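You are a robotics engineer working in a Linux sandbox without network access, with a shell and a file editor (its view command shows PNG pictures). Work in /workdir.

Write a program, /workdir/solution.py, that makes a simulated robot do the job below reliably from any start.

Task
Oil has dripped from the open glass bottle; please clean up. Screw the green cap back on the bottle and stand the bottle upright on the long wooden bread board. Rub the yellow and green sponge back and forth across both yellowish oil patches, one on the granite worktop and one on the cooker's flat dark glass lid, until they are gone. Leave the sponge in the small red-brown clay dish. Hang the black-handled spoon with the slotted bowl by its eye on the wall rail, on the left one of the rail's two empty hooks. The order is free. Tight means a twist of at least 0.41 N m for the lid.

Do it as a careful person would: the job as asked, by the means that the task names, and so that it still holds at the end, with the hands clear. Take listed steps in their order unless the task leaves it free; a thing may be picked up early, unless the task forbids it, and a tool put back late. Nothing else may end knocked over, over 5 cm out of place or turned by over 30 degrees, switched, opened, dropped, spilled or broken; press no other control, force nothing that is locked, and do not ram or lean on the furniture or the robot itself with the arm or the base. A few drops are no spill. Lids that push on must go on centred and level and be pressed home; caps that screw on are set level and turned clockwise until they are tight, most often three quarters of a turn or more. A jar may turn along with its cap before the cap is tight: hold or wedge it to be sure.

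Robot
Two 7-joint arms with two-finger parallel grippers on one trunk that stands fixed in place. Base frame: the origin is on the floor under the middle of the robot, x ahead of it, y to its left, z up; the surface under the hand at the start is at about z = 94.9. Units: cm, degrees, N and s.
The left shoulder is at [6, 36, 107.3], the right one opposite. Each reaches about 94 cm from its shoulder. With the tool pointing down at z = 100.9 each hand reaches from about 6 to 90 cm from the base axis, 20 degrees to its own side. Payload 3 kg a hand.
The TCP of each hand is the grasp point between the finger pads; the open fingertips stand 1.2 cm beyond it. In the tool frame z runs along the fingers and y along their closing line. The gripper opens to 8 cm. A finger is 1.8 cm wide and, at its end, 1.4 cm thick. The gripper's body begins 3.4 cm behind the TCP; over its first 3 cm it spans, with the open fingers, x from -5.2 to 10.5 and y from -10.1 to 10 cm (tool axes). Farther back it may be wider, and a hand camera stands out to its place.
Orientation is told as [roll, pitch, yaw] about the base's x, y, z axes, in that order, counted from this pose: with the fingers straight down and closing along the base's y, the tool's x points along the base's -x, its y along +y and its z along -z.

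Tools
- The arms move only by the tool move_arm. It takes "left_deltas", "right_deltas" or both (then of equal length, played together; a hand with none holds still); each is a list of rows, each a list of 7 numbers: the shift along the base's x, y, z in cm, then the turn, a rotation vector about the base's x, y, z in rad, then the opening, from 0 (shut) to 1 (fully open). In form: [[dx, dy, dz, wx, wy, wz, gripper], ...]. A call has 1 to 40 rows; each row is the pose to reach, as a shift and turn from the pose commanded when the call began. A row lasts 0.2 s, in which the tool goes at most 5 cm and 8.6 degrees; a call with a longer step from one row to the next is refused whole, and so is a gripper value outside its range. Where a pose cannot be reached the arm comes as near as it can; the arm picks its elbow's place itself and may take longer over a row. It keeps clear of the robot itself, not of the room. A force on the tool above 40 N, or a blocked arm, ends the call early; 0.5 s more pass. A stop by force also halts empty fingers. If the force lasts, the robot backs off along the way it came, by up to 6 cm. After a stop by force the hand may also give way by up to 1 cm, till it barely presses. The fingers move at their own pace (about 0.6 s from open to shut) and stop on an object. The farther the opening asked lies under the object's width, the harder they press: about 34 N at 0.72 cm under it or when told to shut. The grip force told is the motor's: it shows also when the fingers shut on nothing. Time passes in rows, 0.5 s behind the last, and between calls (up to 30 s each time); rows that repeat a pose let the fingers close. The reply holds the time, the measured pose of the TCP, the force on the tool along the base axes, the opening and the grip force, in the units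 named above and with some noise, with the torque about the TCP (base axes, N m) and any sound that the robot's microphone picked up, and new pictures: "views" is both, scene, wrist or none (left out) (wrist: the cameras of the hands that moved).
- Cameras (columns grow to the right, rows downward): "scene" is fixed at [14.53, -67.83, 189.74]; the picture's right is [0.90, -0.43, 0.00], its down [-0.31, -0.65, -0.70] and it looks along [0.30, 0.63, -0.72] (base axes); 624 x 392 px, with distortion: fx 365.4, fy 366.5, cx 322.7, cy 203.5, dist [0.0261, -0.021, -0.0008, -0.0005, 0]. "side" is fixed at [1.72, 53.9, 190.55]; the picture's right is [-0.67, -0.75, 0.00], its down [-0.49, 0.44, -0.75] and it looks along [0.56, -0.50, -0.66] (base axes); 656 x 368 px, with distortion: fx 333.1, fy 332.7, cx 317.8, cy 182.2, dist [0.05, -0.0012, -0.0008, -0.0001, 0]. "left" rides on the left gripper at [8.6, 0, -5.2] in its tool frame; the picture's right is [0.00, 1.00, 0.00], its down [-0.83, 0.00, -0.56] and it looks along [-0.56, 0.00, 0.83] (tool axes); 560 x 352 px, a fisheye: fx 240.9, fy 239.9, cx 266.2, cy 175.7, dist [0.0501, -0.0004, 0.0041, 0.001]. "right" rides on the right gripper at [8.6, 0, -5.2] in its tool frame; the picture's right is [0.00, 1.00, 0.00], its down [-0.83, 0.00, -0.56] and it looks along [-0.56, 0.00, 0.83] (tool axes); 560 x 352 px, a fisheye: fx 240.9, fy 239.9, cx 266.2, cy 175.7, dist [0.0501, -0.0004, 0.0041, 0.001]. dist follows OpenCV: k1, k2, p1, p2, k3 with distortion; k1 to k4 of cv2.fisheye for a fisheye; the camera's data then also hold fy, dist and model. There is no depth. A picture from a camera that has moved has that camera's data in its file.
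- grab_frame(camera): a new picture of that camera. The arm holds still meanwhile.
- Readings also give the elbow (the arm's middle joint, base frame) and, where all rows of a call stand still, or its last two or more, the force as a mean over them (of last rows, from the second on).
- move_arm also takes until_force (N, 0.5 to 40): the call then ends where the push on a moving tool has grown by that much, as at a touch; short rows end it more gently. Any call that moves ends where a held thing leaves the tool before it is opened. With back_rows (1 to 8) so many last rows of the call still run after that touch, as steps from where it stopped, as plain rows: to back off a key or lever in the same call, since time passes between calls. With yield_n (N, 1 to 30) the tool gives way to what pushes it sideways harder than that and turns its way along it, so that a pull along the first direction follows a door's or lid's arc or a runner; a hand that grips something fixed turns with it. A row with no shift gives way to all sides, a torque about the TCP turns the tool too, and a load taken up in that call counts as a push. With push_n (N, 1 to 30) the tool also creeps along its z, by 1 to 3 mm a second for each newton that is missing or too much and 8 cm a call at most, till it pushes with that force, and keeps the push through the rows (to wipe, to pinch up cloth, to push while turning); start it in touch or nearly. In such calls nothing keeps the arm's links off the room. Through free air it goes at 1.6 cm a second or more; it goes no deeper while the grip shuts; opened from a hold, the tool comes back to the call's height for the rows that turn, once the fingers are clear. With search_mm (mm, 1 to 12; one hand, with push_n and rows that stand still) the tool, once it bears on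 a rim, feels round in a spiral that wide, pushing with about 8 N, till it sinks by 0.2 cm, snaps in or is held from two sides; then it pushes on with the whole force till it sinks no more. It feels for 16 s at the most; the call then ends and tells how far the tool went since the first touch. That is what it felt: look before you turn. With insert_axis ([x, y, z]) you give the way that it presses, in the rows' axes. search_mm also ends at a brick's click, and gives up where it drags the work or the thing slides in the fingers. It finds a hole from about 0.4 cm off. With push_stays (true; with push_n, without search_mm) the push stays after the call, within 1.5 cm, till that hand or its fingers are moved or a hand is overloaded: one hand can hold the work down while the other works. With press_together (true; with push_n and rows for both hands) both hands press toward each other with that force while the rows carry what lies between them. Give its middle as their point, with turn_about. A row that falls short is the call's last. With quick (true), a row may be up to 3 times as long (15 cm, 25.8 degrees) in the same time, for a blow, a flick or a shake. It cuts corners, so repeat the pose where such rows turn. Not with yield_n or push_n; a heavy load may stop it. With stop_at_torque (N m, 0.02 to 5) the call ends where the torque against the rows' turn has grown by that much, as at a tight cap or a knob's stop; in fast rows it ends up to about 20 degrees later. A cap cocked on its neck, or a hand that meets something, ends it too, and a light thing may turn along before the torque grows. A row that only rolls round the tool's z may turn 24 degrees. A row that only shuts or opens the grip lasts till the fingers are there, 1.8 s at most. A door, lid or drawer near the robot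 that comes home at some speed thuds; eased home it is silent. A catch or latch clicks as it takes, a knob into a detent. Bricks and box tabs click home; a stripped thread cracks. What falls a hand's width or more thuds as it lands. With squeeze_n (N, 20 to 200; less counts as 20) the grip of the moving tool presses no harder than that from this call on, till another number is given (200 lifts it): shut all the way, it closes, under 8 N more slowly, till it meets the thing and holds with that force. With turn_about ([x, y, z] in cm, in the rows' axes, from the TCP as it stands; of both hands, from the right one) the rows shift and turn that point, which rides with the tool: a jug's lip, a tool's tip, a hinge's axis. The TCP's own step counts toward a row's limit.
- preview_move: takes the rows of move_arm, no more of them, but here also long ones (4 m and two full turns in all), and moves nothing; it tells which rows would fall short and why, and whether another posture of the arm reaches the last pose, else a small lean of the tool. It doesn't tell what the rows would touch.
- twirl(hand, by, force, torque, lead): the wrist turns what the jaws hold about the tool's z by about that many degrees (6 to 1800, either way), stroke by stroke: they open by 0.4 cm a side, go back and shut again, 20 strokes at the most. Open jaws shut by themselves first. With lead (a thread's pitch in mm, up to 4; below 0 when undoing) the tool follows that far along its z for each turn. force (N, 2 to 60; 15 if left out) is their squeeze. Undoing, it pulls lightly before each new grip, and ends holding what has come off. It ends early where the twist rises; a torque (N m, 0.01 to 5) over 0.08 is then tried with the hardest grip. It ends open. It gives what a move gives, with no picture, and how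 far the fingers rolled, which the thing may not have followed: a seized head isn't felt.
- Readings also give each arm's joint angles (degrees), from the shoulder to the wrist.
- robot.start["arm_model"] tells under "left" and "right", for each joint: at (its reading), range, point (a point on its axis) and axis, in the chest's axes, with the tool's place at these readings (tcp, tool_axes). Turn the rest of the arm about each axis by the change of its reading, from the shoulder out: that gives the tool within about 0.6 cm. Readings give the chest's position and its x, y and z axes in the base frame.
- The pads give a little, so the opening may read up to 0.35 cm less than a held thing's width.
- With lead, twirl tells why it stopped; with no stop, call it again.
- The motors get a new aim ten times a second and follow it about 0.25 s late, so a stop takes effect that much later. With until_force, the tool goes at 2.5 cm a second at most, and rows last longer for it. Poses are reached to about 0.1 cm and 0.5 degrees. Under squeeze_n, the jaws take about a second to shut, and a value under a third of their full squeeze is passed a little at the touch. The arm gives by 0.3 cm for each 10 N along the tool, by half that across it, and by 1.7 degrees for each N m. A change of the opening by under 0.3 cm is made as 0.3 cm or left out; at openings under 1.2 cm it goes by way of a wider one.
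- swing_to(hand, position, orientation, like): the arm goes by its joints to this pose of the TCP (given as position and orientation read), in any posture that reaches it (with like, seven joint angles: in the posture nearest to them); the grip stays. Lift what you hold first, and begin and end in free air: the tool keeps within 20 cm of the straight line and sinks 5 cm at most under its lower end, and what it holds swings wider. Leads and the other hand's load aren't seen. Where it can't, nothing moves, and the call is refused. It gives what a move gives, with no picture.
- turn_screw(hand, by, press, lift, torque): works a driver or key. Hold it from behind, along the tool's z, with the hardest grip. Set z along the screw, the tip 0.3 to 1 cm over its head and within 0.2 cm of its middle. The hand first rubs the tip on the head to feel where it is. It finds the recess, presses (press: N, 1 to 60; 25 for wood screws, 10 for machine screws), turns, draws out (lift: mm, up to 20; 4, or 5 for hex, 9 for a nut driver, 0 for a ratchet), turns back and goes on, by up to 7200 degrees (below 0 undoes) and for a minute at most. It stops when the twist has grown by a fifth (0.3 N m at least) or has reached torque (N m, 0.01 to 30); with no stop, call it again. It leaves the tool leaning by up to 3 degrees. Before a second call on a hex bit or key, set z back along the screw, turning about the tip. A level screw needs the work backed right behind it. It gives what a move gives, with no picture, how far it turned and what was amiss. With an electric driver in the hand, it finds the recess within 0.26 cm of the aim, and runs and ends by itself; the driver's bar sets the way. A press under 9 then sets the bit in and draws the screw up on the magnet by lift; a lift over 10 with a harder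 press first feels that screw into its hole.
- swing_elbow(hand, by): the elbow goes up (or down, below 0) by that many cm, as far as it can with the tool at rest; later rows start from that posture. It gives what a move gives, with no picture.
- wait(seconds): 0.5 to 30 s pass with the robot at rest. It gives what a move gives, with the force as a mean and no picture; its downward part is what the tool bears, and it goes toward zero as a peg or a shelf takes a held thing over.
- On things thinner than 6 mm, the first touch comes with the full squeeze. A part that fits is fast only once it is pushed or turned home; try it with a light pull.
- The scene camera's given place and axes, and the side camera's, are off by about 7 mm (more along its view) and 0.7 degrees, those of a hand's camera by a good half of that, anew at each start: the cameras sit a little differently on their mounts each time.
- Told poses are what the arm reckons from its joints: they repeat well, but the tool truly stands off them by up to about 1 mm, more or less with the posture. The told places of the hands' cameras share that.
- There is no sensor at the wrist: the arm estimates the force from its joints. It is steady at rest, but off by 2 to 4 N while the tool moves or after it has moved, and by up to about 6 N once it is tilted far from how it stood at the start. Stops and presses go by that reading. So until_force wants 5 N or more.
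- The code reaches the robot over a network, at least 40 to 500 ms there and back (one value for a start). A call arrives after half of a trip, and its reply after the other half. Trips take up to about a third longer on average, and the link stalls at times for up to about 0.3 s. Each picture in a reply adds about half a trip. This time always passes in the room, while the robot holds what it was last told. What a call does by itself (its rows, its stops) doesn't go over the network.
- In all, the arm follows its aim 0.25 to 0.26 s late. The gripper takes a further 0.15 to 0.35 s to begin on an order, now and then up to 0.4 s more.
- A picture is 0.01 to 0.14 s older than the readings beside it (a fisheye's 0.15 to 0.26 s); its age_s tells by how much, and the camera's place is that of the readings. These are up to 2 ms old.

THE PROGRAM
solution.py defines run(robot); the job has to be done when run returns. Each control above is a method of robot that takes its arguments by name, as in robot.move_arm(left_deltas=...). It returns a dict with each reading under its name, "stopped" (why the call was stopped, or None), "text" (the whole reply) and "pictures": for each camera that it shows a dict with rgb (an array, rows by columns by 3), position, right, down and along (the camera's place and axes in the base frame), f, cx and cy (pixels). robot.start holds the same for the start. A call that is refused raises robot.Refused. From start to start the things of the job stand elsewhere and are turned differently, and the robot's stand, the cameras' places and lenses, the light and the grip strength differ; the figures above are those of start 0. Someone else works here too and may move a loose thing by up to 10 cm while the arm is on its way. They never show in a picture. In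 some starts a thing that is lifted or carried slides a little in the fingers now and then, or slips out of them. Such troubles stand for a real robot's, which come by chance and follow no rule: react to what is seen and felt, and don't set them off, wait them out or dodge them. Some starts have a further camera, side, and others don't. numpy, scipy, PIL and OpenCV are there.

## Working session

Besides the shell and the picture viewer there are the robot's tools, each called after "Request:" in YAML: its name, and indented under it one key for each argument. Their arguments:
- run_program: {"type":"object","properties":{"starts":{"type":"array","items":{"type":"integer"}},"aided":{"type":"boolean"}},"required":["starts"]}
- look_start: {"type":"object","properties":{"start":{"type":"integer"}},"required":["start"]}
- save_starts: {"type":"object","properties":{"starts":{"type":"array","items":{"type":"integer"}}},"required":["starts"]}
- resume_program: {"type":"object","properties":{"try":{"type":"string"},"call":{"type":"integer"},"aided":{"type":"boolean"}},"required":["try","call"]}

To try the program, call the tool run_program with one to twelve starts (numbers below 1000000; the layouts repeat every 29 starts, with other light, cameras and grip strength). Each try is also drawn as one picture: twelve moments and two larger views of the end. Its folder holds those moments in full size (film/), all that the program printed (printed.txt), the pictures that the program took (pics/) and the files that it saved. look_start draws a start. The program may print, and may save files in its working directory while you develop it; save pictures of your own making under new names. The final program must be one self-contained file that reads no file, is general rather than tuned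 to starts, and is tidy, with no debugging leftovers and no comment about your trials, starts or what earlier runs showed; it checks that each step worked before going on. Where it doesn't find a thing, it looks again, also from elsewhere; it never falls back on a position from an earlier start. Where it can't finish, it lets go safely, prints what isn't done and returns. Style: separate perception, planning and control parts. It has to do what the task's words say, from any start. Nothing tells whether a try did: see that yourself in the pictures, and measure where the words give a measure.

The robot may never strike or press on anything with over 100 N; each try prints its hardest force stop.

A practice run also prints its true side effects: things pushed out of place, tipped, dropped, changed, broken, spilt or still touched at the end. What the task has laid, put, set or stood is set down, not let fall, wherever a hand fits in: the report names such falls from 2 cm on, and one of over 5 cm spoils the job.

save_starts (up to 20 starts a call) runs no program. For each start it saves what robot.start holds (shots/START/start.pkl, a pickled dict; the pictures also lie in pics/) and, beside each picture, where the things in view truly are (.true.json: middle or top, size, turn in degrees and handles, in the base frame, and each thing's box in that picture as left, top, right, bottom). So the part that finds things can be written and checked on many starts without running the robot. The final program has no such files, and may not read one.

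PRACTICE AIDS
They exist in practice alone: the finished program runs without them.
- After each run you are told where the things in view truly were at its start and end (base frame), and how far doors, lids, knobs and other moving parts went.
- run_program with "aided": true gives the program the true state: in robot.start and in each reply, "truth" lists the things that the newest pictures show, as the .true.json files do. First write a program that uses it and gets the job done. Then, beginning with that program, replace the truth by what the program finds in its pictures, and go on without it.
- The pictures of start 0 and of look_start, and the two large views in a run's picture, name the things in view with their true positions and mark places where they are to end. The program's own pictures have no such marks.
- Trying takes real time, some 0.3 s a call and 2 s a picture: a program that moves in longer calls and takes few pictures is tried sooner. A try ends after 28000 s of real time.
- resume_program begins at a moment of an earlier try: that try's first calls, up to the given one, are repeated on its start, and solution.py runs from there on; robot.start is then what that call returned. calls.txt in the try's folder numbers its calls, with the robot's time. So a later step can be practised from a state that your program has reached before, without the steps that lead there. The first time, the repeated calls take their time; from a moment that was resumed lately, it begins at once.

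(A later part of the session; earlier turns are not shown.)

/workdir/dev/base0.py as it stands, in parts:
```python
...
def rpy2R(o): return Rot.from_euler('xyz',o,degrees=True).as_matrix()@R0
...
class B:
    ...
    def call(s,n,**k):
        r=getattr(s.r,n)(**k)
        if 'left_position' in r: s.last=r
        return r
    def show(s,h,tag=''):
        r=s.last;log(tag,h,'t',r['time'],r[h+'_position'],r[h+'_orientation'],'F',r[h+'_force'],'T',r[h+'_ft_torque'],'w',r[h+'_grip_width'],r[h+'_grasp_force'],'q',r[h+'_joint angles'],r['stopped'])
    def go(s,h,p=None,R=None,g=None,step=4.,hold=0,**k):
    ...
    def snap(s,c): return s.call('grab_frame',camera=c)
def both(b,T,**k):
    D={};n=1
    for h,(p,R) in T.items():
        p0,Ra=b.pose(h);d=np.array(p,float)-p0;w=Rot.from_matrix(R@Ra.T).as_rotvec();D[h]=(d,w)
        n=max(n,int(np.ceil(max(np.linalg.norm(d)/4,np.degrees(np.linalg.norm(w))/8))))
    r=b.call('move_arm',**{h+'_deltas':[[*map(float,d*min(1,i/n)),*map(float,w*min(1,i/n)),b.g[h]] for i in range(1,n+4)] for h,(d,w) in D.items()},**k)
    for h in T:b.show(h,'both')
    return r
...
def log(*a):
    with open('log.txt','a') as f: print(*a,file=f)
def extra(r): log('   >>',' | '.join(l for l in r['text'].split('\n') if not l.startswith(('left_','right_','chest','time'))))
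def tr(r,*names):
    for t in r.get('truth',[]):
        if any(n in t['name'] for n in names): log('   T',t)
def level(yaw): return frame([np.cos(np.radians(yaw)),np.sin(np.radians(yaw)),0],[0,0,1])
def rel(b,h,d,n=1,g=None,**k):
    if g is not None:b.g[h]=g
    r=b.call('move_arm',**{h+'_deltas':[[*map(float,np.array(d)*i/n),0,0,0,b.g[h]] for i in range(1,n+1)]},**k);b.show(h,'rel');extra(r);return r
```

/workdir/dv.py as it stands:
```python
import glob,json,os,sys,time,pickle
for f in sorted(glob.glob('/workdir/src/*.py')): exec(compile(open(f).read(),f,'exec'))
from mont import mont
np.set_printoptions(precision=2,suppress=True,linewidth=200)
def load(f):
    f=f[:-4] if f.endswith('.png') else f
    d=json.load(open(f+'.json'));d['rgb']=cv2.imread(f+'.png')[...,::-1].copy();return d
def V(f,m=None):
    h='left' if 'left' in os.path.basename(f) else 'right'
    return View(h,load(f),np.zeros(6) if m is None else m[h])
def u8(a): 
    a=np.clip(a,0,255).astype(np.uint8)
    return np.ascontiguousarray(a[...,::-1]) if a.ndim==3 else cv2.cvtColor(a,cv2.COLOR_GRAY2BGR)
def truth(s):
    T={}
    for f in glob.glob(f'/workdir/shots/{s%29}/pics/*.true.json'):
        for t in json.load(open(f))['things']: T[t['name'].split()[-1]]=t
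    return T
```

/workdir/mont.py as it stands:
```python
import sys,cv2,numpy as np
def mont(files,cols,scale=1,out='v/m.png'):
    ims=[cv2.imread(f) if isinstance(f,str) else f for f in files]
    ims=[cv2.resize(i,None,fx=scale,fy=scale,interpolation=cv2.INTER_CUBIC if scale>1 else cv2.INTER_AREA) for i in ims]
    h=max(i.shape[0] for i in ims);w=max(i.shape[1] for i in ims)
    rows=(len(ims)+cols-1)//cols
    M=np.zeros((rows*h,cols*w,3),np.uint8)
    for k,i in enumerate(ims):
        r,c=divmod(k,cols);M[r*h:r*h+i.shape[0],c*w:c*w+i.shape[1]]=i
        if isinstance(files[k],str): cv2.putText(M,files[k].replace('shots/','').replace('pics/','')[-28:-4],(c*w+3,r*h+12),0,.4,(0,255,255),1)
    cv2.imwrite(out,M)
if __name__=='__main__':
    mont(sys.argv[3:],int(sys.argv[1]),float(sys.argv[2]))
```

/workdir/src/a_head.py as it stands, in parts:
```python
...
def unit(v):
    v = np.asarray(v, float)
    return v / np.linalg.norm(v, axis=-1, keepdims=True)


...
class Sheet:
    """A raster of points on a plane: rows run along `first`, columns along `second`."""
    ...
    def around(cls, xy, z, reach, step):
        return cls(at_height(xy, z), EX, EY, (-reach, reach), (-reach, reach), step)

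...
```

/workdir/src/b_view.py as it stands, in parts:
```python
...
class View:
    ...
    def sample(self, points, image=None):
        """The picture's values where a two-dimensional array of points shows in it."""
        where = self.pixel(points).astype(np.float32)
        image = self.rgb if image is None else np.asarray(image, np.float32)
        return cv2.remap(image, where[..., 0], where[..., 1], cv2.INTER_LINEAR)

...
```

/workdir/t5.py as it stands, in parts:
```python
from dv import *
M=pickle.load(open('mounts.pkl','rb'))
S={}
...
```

View /workdir/v/m.png

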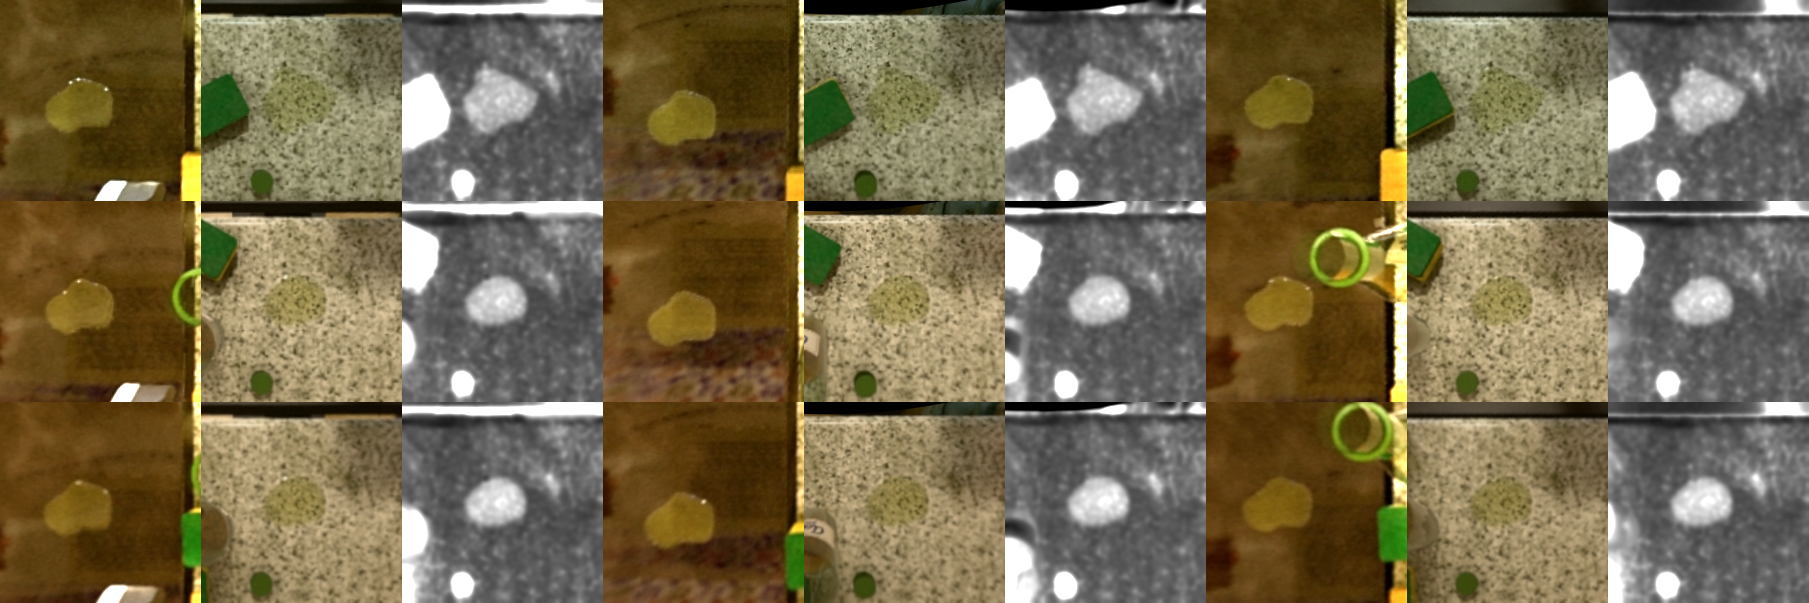

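```bash
cd /workdir && cat > dev/e4.py <<'E'
def run(robot):
    b=B(robot);R='right';L='left'
    both(b,{L:([45,25,130],rpy2R([0,0,0])),R:([41.3,-22.3,106],rpy2R([0,0,-63]))});b.snap(R)
    b.go(R,[41.3,-22.3,97.2],rpy2R([0,0,-63]),step=2)
    rel(b,R,[0,0,0],2,g=0,squeeze_n=20);tr(b.snap(R),'sponge')
    rel(b,R,[0,0,4],2)
    b.go(R,[49.7,-47,101],rpy2R([0,0,0]))
    rel(b,R,[0,0,-9],20,until_force=6);tr(b.snap(R),'sponge')
    def wipe(ys,f):
        rows=[[0,float(y),0,0,0,0,0] for y in ys]
        r=b.call('move_arm',right_deltas=rows,push_n=f);b.show(R,'wipe');extra(r);tr(b.snap(R),'sponge')
    one=[0,0,2,4,6,4,2,0,-2,-4,-6,-4,-2,0]
    wipe(one,8)
    rel(b,R,[2,0,13],3);b.snap(R);rel(b,R,[-2,0,-12.5],3)
    wipe(one+one[2:],8)
    rel(b,R,[2,0,13],3);b.snap(R)
    b.go(R,[40,-9,99],rpy2R([0,0,0]))
    rel(b,R,[0,0,-3],8,until_force=6)
    wipe([y*.7 for y in one+one[2:]],5)
    rel(b,R,[2,0,13],3);b.snap(R)
    b.go(R,[35,-45,112],rpy2R([0,0,0]))
    b.go(L,[57.5,18,127],rpy2R([0,0,0]),g=.5)
    b.go(L,[57.5,18,101],rpy2R([0,0,0]));b.snap(L)
    b.go(L,[57.5,18,96.3],rpy2R([0,0,0]),step=1.5)
    rel(b,L,[0,0,0],2,g=0);tr(b.snap(L),'slotted')
    rel(b,L,[0,0,3],3);tr(b.snap(L),'slotted')
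    b.go(L,[50,18,135],rpy2R([0,0,0]))
    w=np.array([1,0,-1])/2**.5*np.pi
    r=b.call('move_arm',left_deltas=[[*map(float,np.array([18,-28,-4])*i/24),*map(float,w*i/24),0] for i in range(1,25)]);b.show(L);tr(b.snap(L),'slotted')
    r=b.go(L,[77,-13,131],level(-12));r=b.snap(L);tr(r,'slotted');r=b.snap('scene');tr(r,'slotted')
E
cat dev/base0.py dev/e4.py > solution.py
cat > lg.sh <<'E'
cat $1/log.txt | grep -v '>> *$' | sed 's/ T \[/ T[/; s/, /,/g; s/[a-z]* joints allow a turn about the tool.s z of[^]]*\]//; s/the commanded pose now lies.*//' | grep -v '>> *$' | cut -c1-${2:-260}
E
```

```text
(no output)
```

Request:
run_program:
  starts: [0]
  aided: true

```text
start 0: the program ran to its end; ended at 70 s after 39 calls; force stops 0; side effects: slotted spoon is still touched; sponge is still touched; picture: runs/006_start0/film.png
truly, at the start (base frame, cm): screw-top oil bottle middle [35.8, 10.4, 107.3], turned -26.0 degrees; long bread board middle [65.9, -10.0, 95.7], turned -90.0 degrees; sponge middle [41.3, -22.3, 96.5]; small clay dish middle [56.4, 34.3, 96.8], turned -94.0 degrees; slotted spoon middle [66.6, 18.0, 95.7], turned -90.0 degrees; tool rail hook 6 top [84.8, -13.0, 137.1], turned -90.0 degrees
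truly, at the end (base frame, cm): screw-top oil bottle middle [35.8, 10.4, 107.3], turned -26.0 degrees; long bread board middle [65.9, -10.0, 95.7], turned -90.0 degrees; sponge middle [35.2, -44.9, 111.1]; small clay dish middle [56.4, 34.3, 96.8], turned -94.0 degrees; slotted spoon middle [77.7, -13.0, 122.0], turned 77.0 degrees; tool rail hook 6 top [84.8, -13.0, 137.1], turned -90.0 degrees; tea strainer middle [85.0, -5.5, 127.1], turned -90.0 degrees; potato masher middle [85.1, 2.5, 122.6], turned -90.0 degrees; serving spoon middle [85.0, -24.5, 119.6], turned -90.0 degrees; bottle opener middle [85.1, 8.7, 126.5], turned -90.0 degrees; oven dial middle [26.8, -44.0, 83.2], turned to 0.0 degrees (shut 0.0, open 240.0); sauce spoon middle [85.1, 15.5, 124.6], turned -90.0 degrees; front left burner knob middle [26.8, -57.3, 83.2], turned to 0.0 degrees (shut 0.0, open 180.0); back left burner knob middle [26.8, -64.5, 83.2], turned to 0.0 degrees (shut 0.0, open 180.0); lid middle [52.0, -15.0, 95.7], turned -90.0 degrees; cooker glass lid middle [49.1, -77.5, 94.0], turned to -0.0 degrees (shut 0.0, open 90.0)
truly, parts that move: oven dial turns from 0 (shut) to 240 (open) degrees: 0 at the start, 0 to 0 on the way, 0 at the end; front left burner knob turns from 0 (shut) to 180 (open) degrees: 0 at the start, 0 to 0 on the way, 0 at the end; top green drawer slides from 0 (shut) to 390 (open) mm: 0 at the start, 0 to 0 on the way, 0 at the end; cooker glass lid turns from 0 (shut) to 90 (open) degrees: -0 at the start, -0 to -0 on the way, -0 at the end; back left burner knob turns from 0 (shut) to 180 (open) degrees: 0 at the start, 0 to 0 on the way, 0 at the end; middle burner knob turns from 0 (shut) to 180 (open) degrees: 0 at the start, 0 to 0 on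 the way, 0 at the end
```

```bash
cd /workdir; sh lg.sh runs/006_start0 | sed 's/ q \[[^]]*\]//' ; tail -4 runs/006_start0/log.txt | grep -o 'q \[.*'; python3 mont.py 4 0.85 $(ls runs/006_start0/pics/*.png | grep -v 000_ | sed -n '2p;4,5p;7,16p')
```

```text
both left t 3.3 [45.0,24.98,130.0] [0.0,0.0,0.0] F [0.6,2.0,-0.3] T[-0.3,-0.03,-0.02] w 7.99 0.0 None
both right t 3.3 [41.27,-22.29,106.02] [0.0,0.0,-62.9] F [-0.6,1.1,1.3] T[-0.18,0.04,0.04] w 7.99 0.0 None
go right t 5.4 [41.31,-22.34,97.2] [0.0,0.0,-62.9] F [-0.5,-0.1,2.3] T[0.04,-0.03,-0.18] w 7.99 0.1 None
rel right t 8.9 [41.32,-22.33,97.25] [0.0,0.0,-62.9] F [-0.4,0.3,2.9] T[-0.02,0.03,-0.16] w 2.63 14.7 None
   T {'name': 'sponge','centre': [41.3,-22.3,96.6],'corners': [[45.9,-24.4,95.3],[42.3,-17.3,97.8],[36.7,-20.1,95.3],[40.4,-27.3,95.3]],'top_z': 98.2}
rel right t 10.6 [41.31,-22.31,101.17] [0.0,0.0,-62.9] F [1.2,2.4,1.4] T[-0.3,0.21,-0.11] w 2.38 17.9 None
go right t 12.9 [49.77,-47.05,101.05] [-0.1,0.2,-0.3] F [-1.0,0.9,0.9] T[-0.09,-0.05,-0.02] w 2.38 17.9 None
rel right t 16.0 [49.79,-47.02,96.92] [-0.1,0.1,-0.4] F [0.1,0.0,4.1] T[0.04,0.06,-0.09] w 2.38 18.4 stopped in row 11 (right hand): the force on the tool changed by as much as was asked; 
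   >>  | stopped in row 11 (right hand): the force on the tool changed by as much as was asked; 
   T {'name': 'sponge','centre': [49.7,-47.0,96.3],'corners': [[53.7,-50.2,95.0],[53.7,-44.0,95.0],[45.7,-43.9,97.5],[45.7,-50.1,95.0]],'top_z': 97.9}
wipe right t 19.9 [49.79,-47.14,96.66] [-0.2,-0.2,-0.3] F [-0.4,-2.9,7.8] T[-0.06,0.12,-0.11] w 2.38 18.7 None
   T {'name': 'sponge','centre': [49.7,-47.2,96.2],'corners': [[53.7,-50.3,95.0],[54.2,-44.6,95.6],[45.8,-44.0,97.5],[45.7,-50.3,95.0]],'top_z': 98.0}
rel right t 21.8 [51.72,-47.02,109.39] [0.0,0.1,-0.3] F [0.4,1.0,1.5] T[-0.03,0.23,-0.01] w 2.38 17.9 None
rel right t 23.5 [49.71,-46.95,97.02] [-0.1,-0.2,-0.2] F [0.7,0.6,3.6] T[-0.04,0.08,-0.09] w 2.38 18.9 None
wipe right t 29.5 [49.77,-47.22,96.63] [-0.3,-0.1,-0.3] F [-2.2,-3.3,9.3] T[-0.13,-0.15,0.0] w 2.38 18.8 None
   T {'name': 'sponge','centre': [49.7,-47.3,96.2],'corners': [[53.7,-50.4,95.0],[53.6,-44.2,97.5],[45.8,-44.1,97.5],[45.7,-50.3,95.0]],'top_z': 98.0}
rel right t 31.2 [51.73,-47.03,109.29] [0.0,0.1,-0.2] F [1.2,0.0,-0.3] T[0.02,0.21,-0.11] w 2.38 18.5 None
go right t 34.5 [39.86,-8.92,99.06] [0.1,-0.2,0.1] F [-0.1,0.2,1.3] T[0.01,-0.06,0.03] w 2.34 17.7 None
rel right t 36.8 [39.94,-8.95,97.17] [0.1,-0.1,0.1] F [0.6,0.5,3.9] T[0.06,-0.1,0.11] w 2.38 18.1 stopped in row 8 (right hand): the force on the tool changed by as much as was asked; 
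   >>  | stopped in row 8 (right hand): the force on the tool changed by as much as was asked; 
wipe right t 42.8 [39.99,-9.08,97.07] [0.0,-0.1,0.0] F [0.7,-2.5,5.4] T[-0.13,0.08,-0.03] w 2.38 19.0 None
   T {'name': 'sponge','centre': [40.0,-9.1,96.6],'corners': [[44.0,-12.2,95.3],[44.0,-6.1,95.2],[36.0,-6.0,97.7],[36.1,-12.2,95.3]],'top_z': 98.3}
rel right t 44.6 [41.94,-9.0,110.0] [0.1,-0.1,0.1] F [0.3,1.2,0.1] T[-0.03,0.06,-0.11] w 2.34 18.3 None
go right t 48.6 [35.1,-44.93,112.06] [0.1,-0.1,0.1] F [-0.2,1.0,1.3] T[-0.08,0.03,-0.08] w 2.34 18.0 None
go left t 50.2 [57.54,18.01,127.03] [0.1,0.0,0.0] F [-1.2,1.9,0.2] T[-0.2,-0.14,-0.01] w 4.0 0.0 None
go left t 52.4 [57.47,17.95,101.03] [0.0,0.0,0.0] F [-0.3,1.6,1.1] T[-0.11,0.12,-0.06] w 4.0 0.0 None
go left t 54.3 [57.52,18.0,96.26] [0.0,0.0,0.0] F [0.1,1.3,0.6] T[-0.12,-0.05,0.06] w 4.0 0.0 None
rel left t 56.2 [57.51,18.01,96.27] [0.0,0.0,-0.1] F [-0.3,1.0,0.6] T[-0.1,-0.08,0.05] w 1.51 34.0 None
   T {'name': 'slotted spoon','centre': [66.6,18.0,95.7],'size': [6.9,1.6,34.4],'yaw': -90.0,'tilt': 90,'foot_top_z': [94.8,96.6]}
rel left t 58.0 [57.47,18.03,99.27] [0.0,0.1,0.0] F [0.4,0.4,-1.1] T[-0.19,0.21,-0.04] w 1.51 33.9 None
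   T {'name': 'slotted spoon','centre': [66.5,18.0,98.7],'size': [6.9,1.6,34.4],'yaw': -90.0,'tilt': 90,'foot_top_z': [97.8,99.6]}
go left t 61.1 [50.0,18.03,134.96] [0.0,0.0,0.0] F [0.4,2.2,-1.2] T[-0.15,0.21,-0.07] w 1.51 33.6 None
 left t 66.8 [67.96,-9.98,130.94] [-41.4,90.0,138.6] F [-3.1,3.7,-0.5] T[-0.13,-0.01,-0.44] w 1.51 33.9 None
   T {'name': 'slotted spoon','centre': [68.5,-9.9,121.9],'size': [6.9,1.6,34.4],'yaw': 89.0,'tilt': 0,'foot_top_z': [104.7,139.1]}
go left t 68.8 [77.08,-13.0,131.06] [-114.0,89.8,54.2] F [-3.6,4.5,-1.0] T[-0.06,-0.03,-0.32] w 1.51 34.1 None
   T {'name': 'slotted spoon','centre': [77.7,-13.0,122.0],'size': [6.9,1.6,34.4],'yaw': 77.0,'tilt': 0,'foot_top_z': [104.8,139.2]}
   T {'name': 'slotted spoon','centre': [77.7,-13.0,122.0],'size': [6.9,1.6,34.4],'yaw': 77.0,'tilt': 0,'foot_top_z': [104.8,139.2]}
q [33.0, 35.1, 2.9, 60.3, -103.9, 24.2, -76.9] None
```

View /workdir/v/m.png

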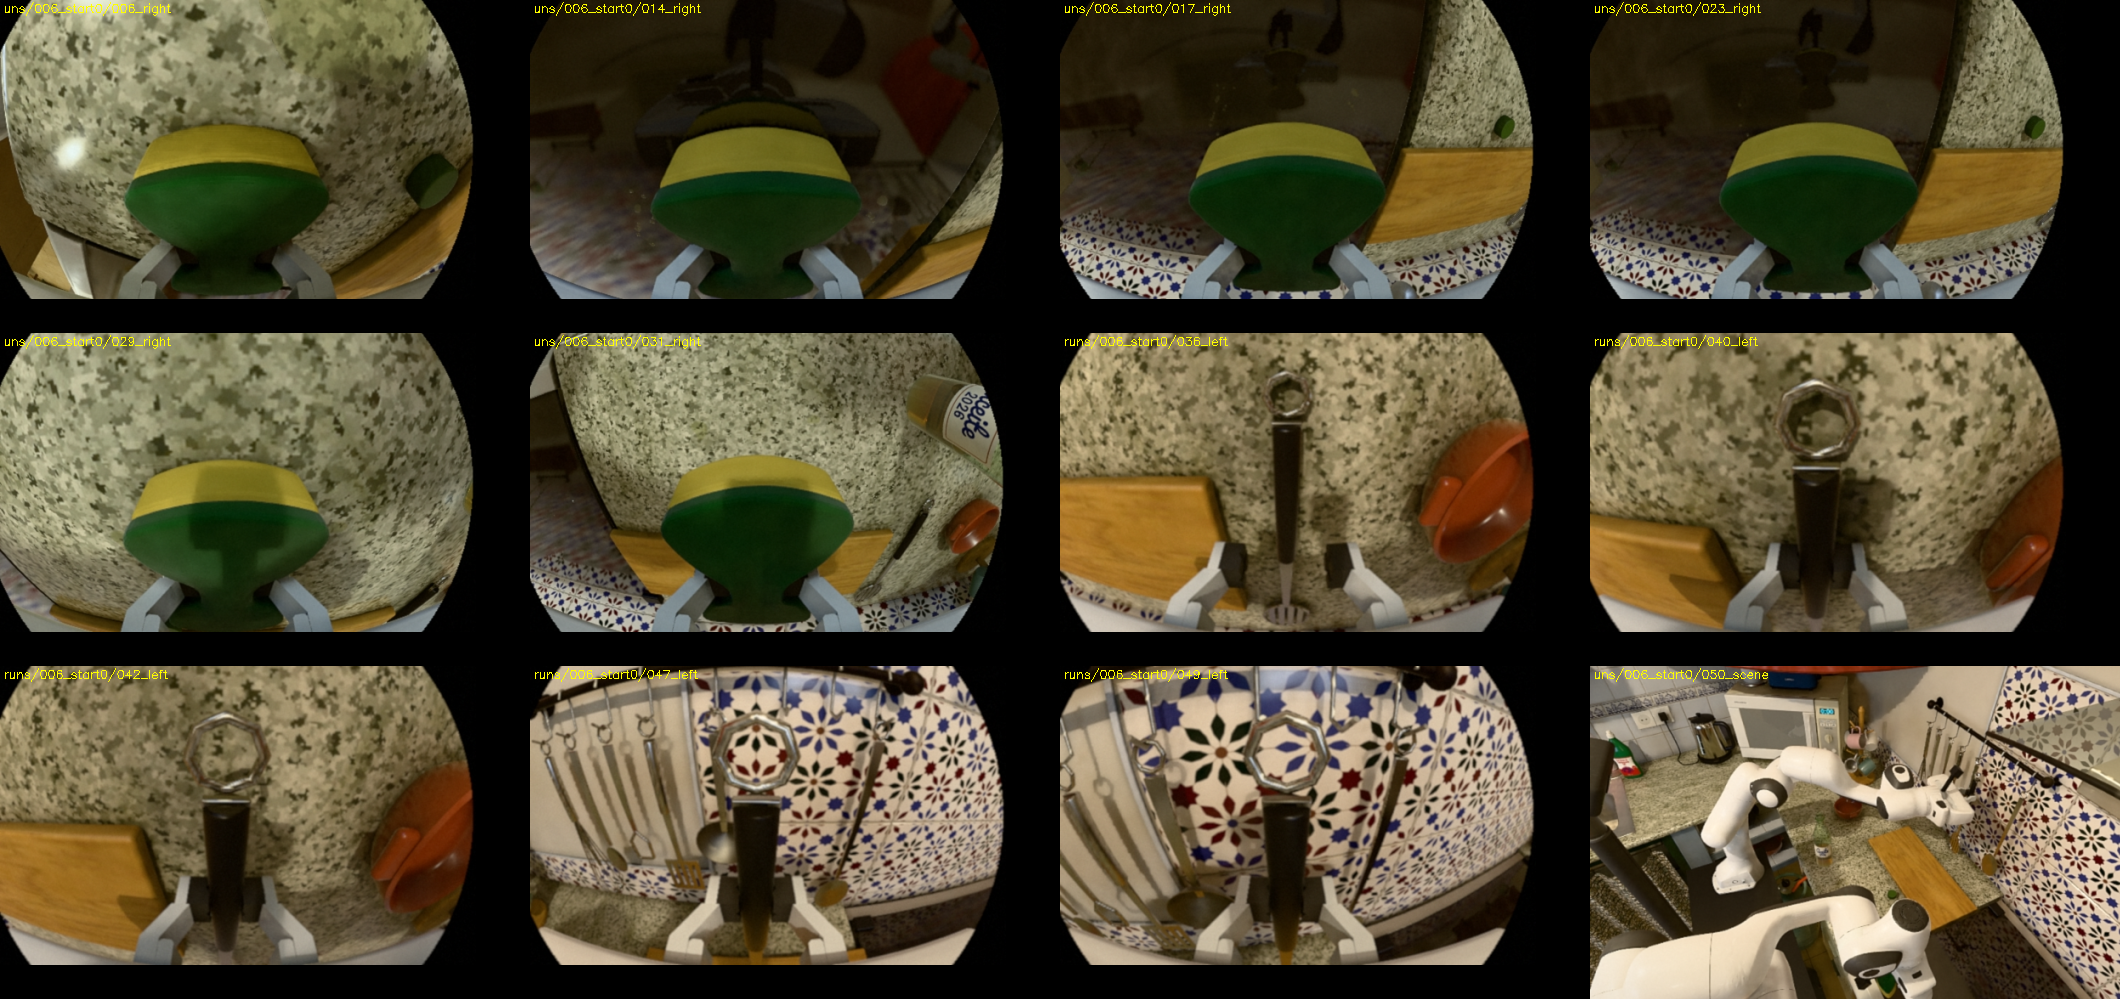

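```bash
cd /workdir && cat > t6.py <<'E'
from dv import *
M=pickle.load(open('mounts.pkl','rb'));m=M[0]
def show(v,sh,tick=1,gain=1):
    a=u8(v.sample(sh.points)*gain)
    for k in range(2):
        for t in np.arange(np.ceil(sh.low[k]),sh.low[k]+sh.shape[k]*sh.step,tick):
            i=int(round((t-sh.low[k])/sh.step))
            if i>=sh.shape[k]:continue
            if k==0:a[i,::6]=(0,255,255);cv2.putText(a,'%g'%t,(0,i),0,.4,(0,255,255))
            else:a[::6,i]=(0,255,255);cv2.putText(a,'%g'%t,(i,10),0,.4,(0,255,255))
    return a
if __name__=='__main__':
  ims=[show(V('runs/006_start0/pics/036_left',m),Sheet.level(95.7,(48,68),(14,22),.03)),
  show(V('runs/004_start0/pics/005_left',m),Sheet([35.8,10.4,94.9],-EZ,unit(np.cross(EZ,[4.4,-9.6,0])),(-26,-6),(-5,5),.03)),
  show(V('runs/004_start0/pics/002_right',m),Sheet([35.8,10.4,94.9],-EZ,unit(np.cross(EZ,[-7.3,28.4,0])),(-26,-6),(-5,5),.03)),
  show(V('runs/003_start0/pics/027_right',m),Sheet([85.6,0,0],-EZ,-EY,(-146,-126),(8,20),.03)),
  show(V('runs/003_start0/pics/014_left',m),Sheet.around([56.4,34.3],98.8,8,.03))]
  h=max(i.shape[0] for i in ims);cv2.imwrite('v/m.png',np.hstack([np.pad(i,((0,h-i.shape[0]),(0,4),(0,0))) for i in ims]))
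E
python3 t6.py; ls -l --time-style=full-iso runs/004_start*/film.png runs/004_start*/solution.py| awk '{print $7,$9}'
```

```text
00:00:00.000000000 runs/004_start0/film.png
08:50:35.004794252 runs/004_start0/solution.py
00:00:00.000000000 runs/004_start1/film.png
08:50:31.890020277 runs/004_start1/solution.py
00:00:00.000000000 runs/004_start17/film.png
08:50:30.916553715 runs/004_start17/solution.py
00:00:00.000000000 runs/004_start25/film.png
08:50:36.454154585 runs/004_start25/solution.py
00:00:00.000000000 runs/004_start5/film.png
08:51:35.866201624 runs/004_start5/solution.py
00:00:00.000000000 runs/004_start9/film.png
08:51:32.730407071 runs/004_start9/solution.py
```

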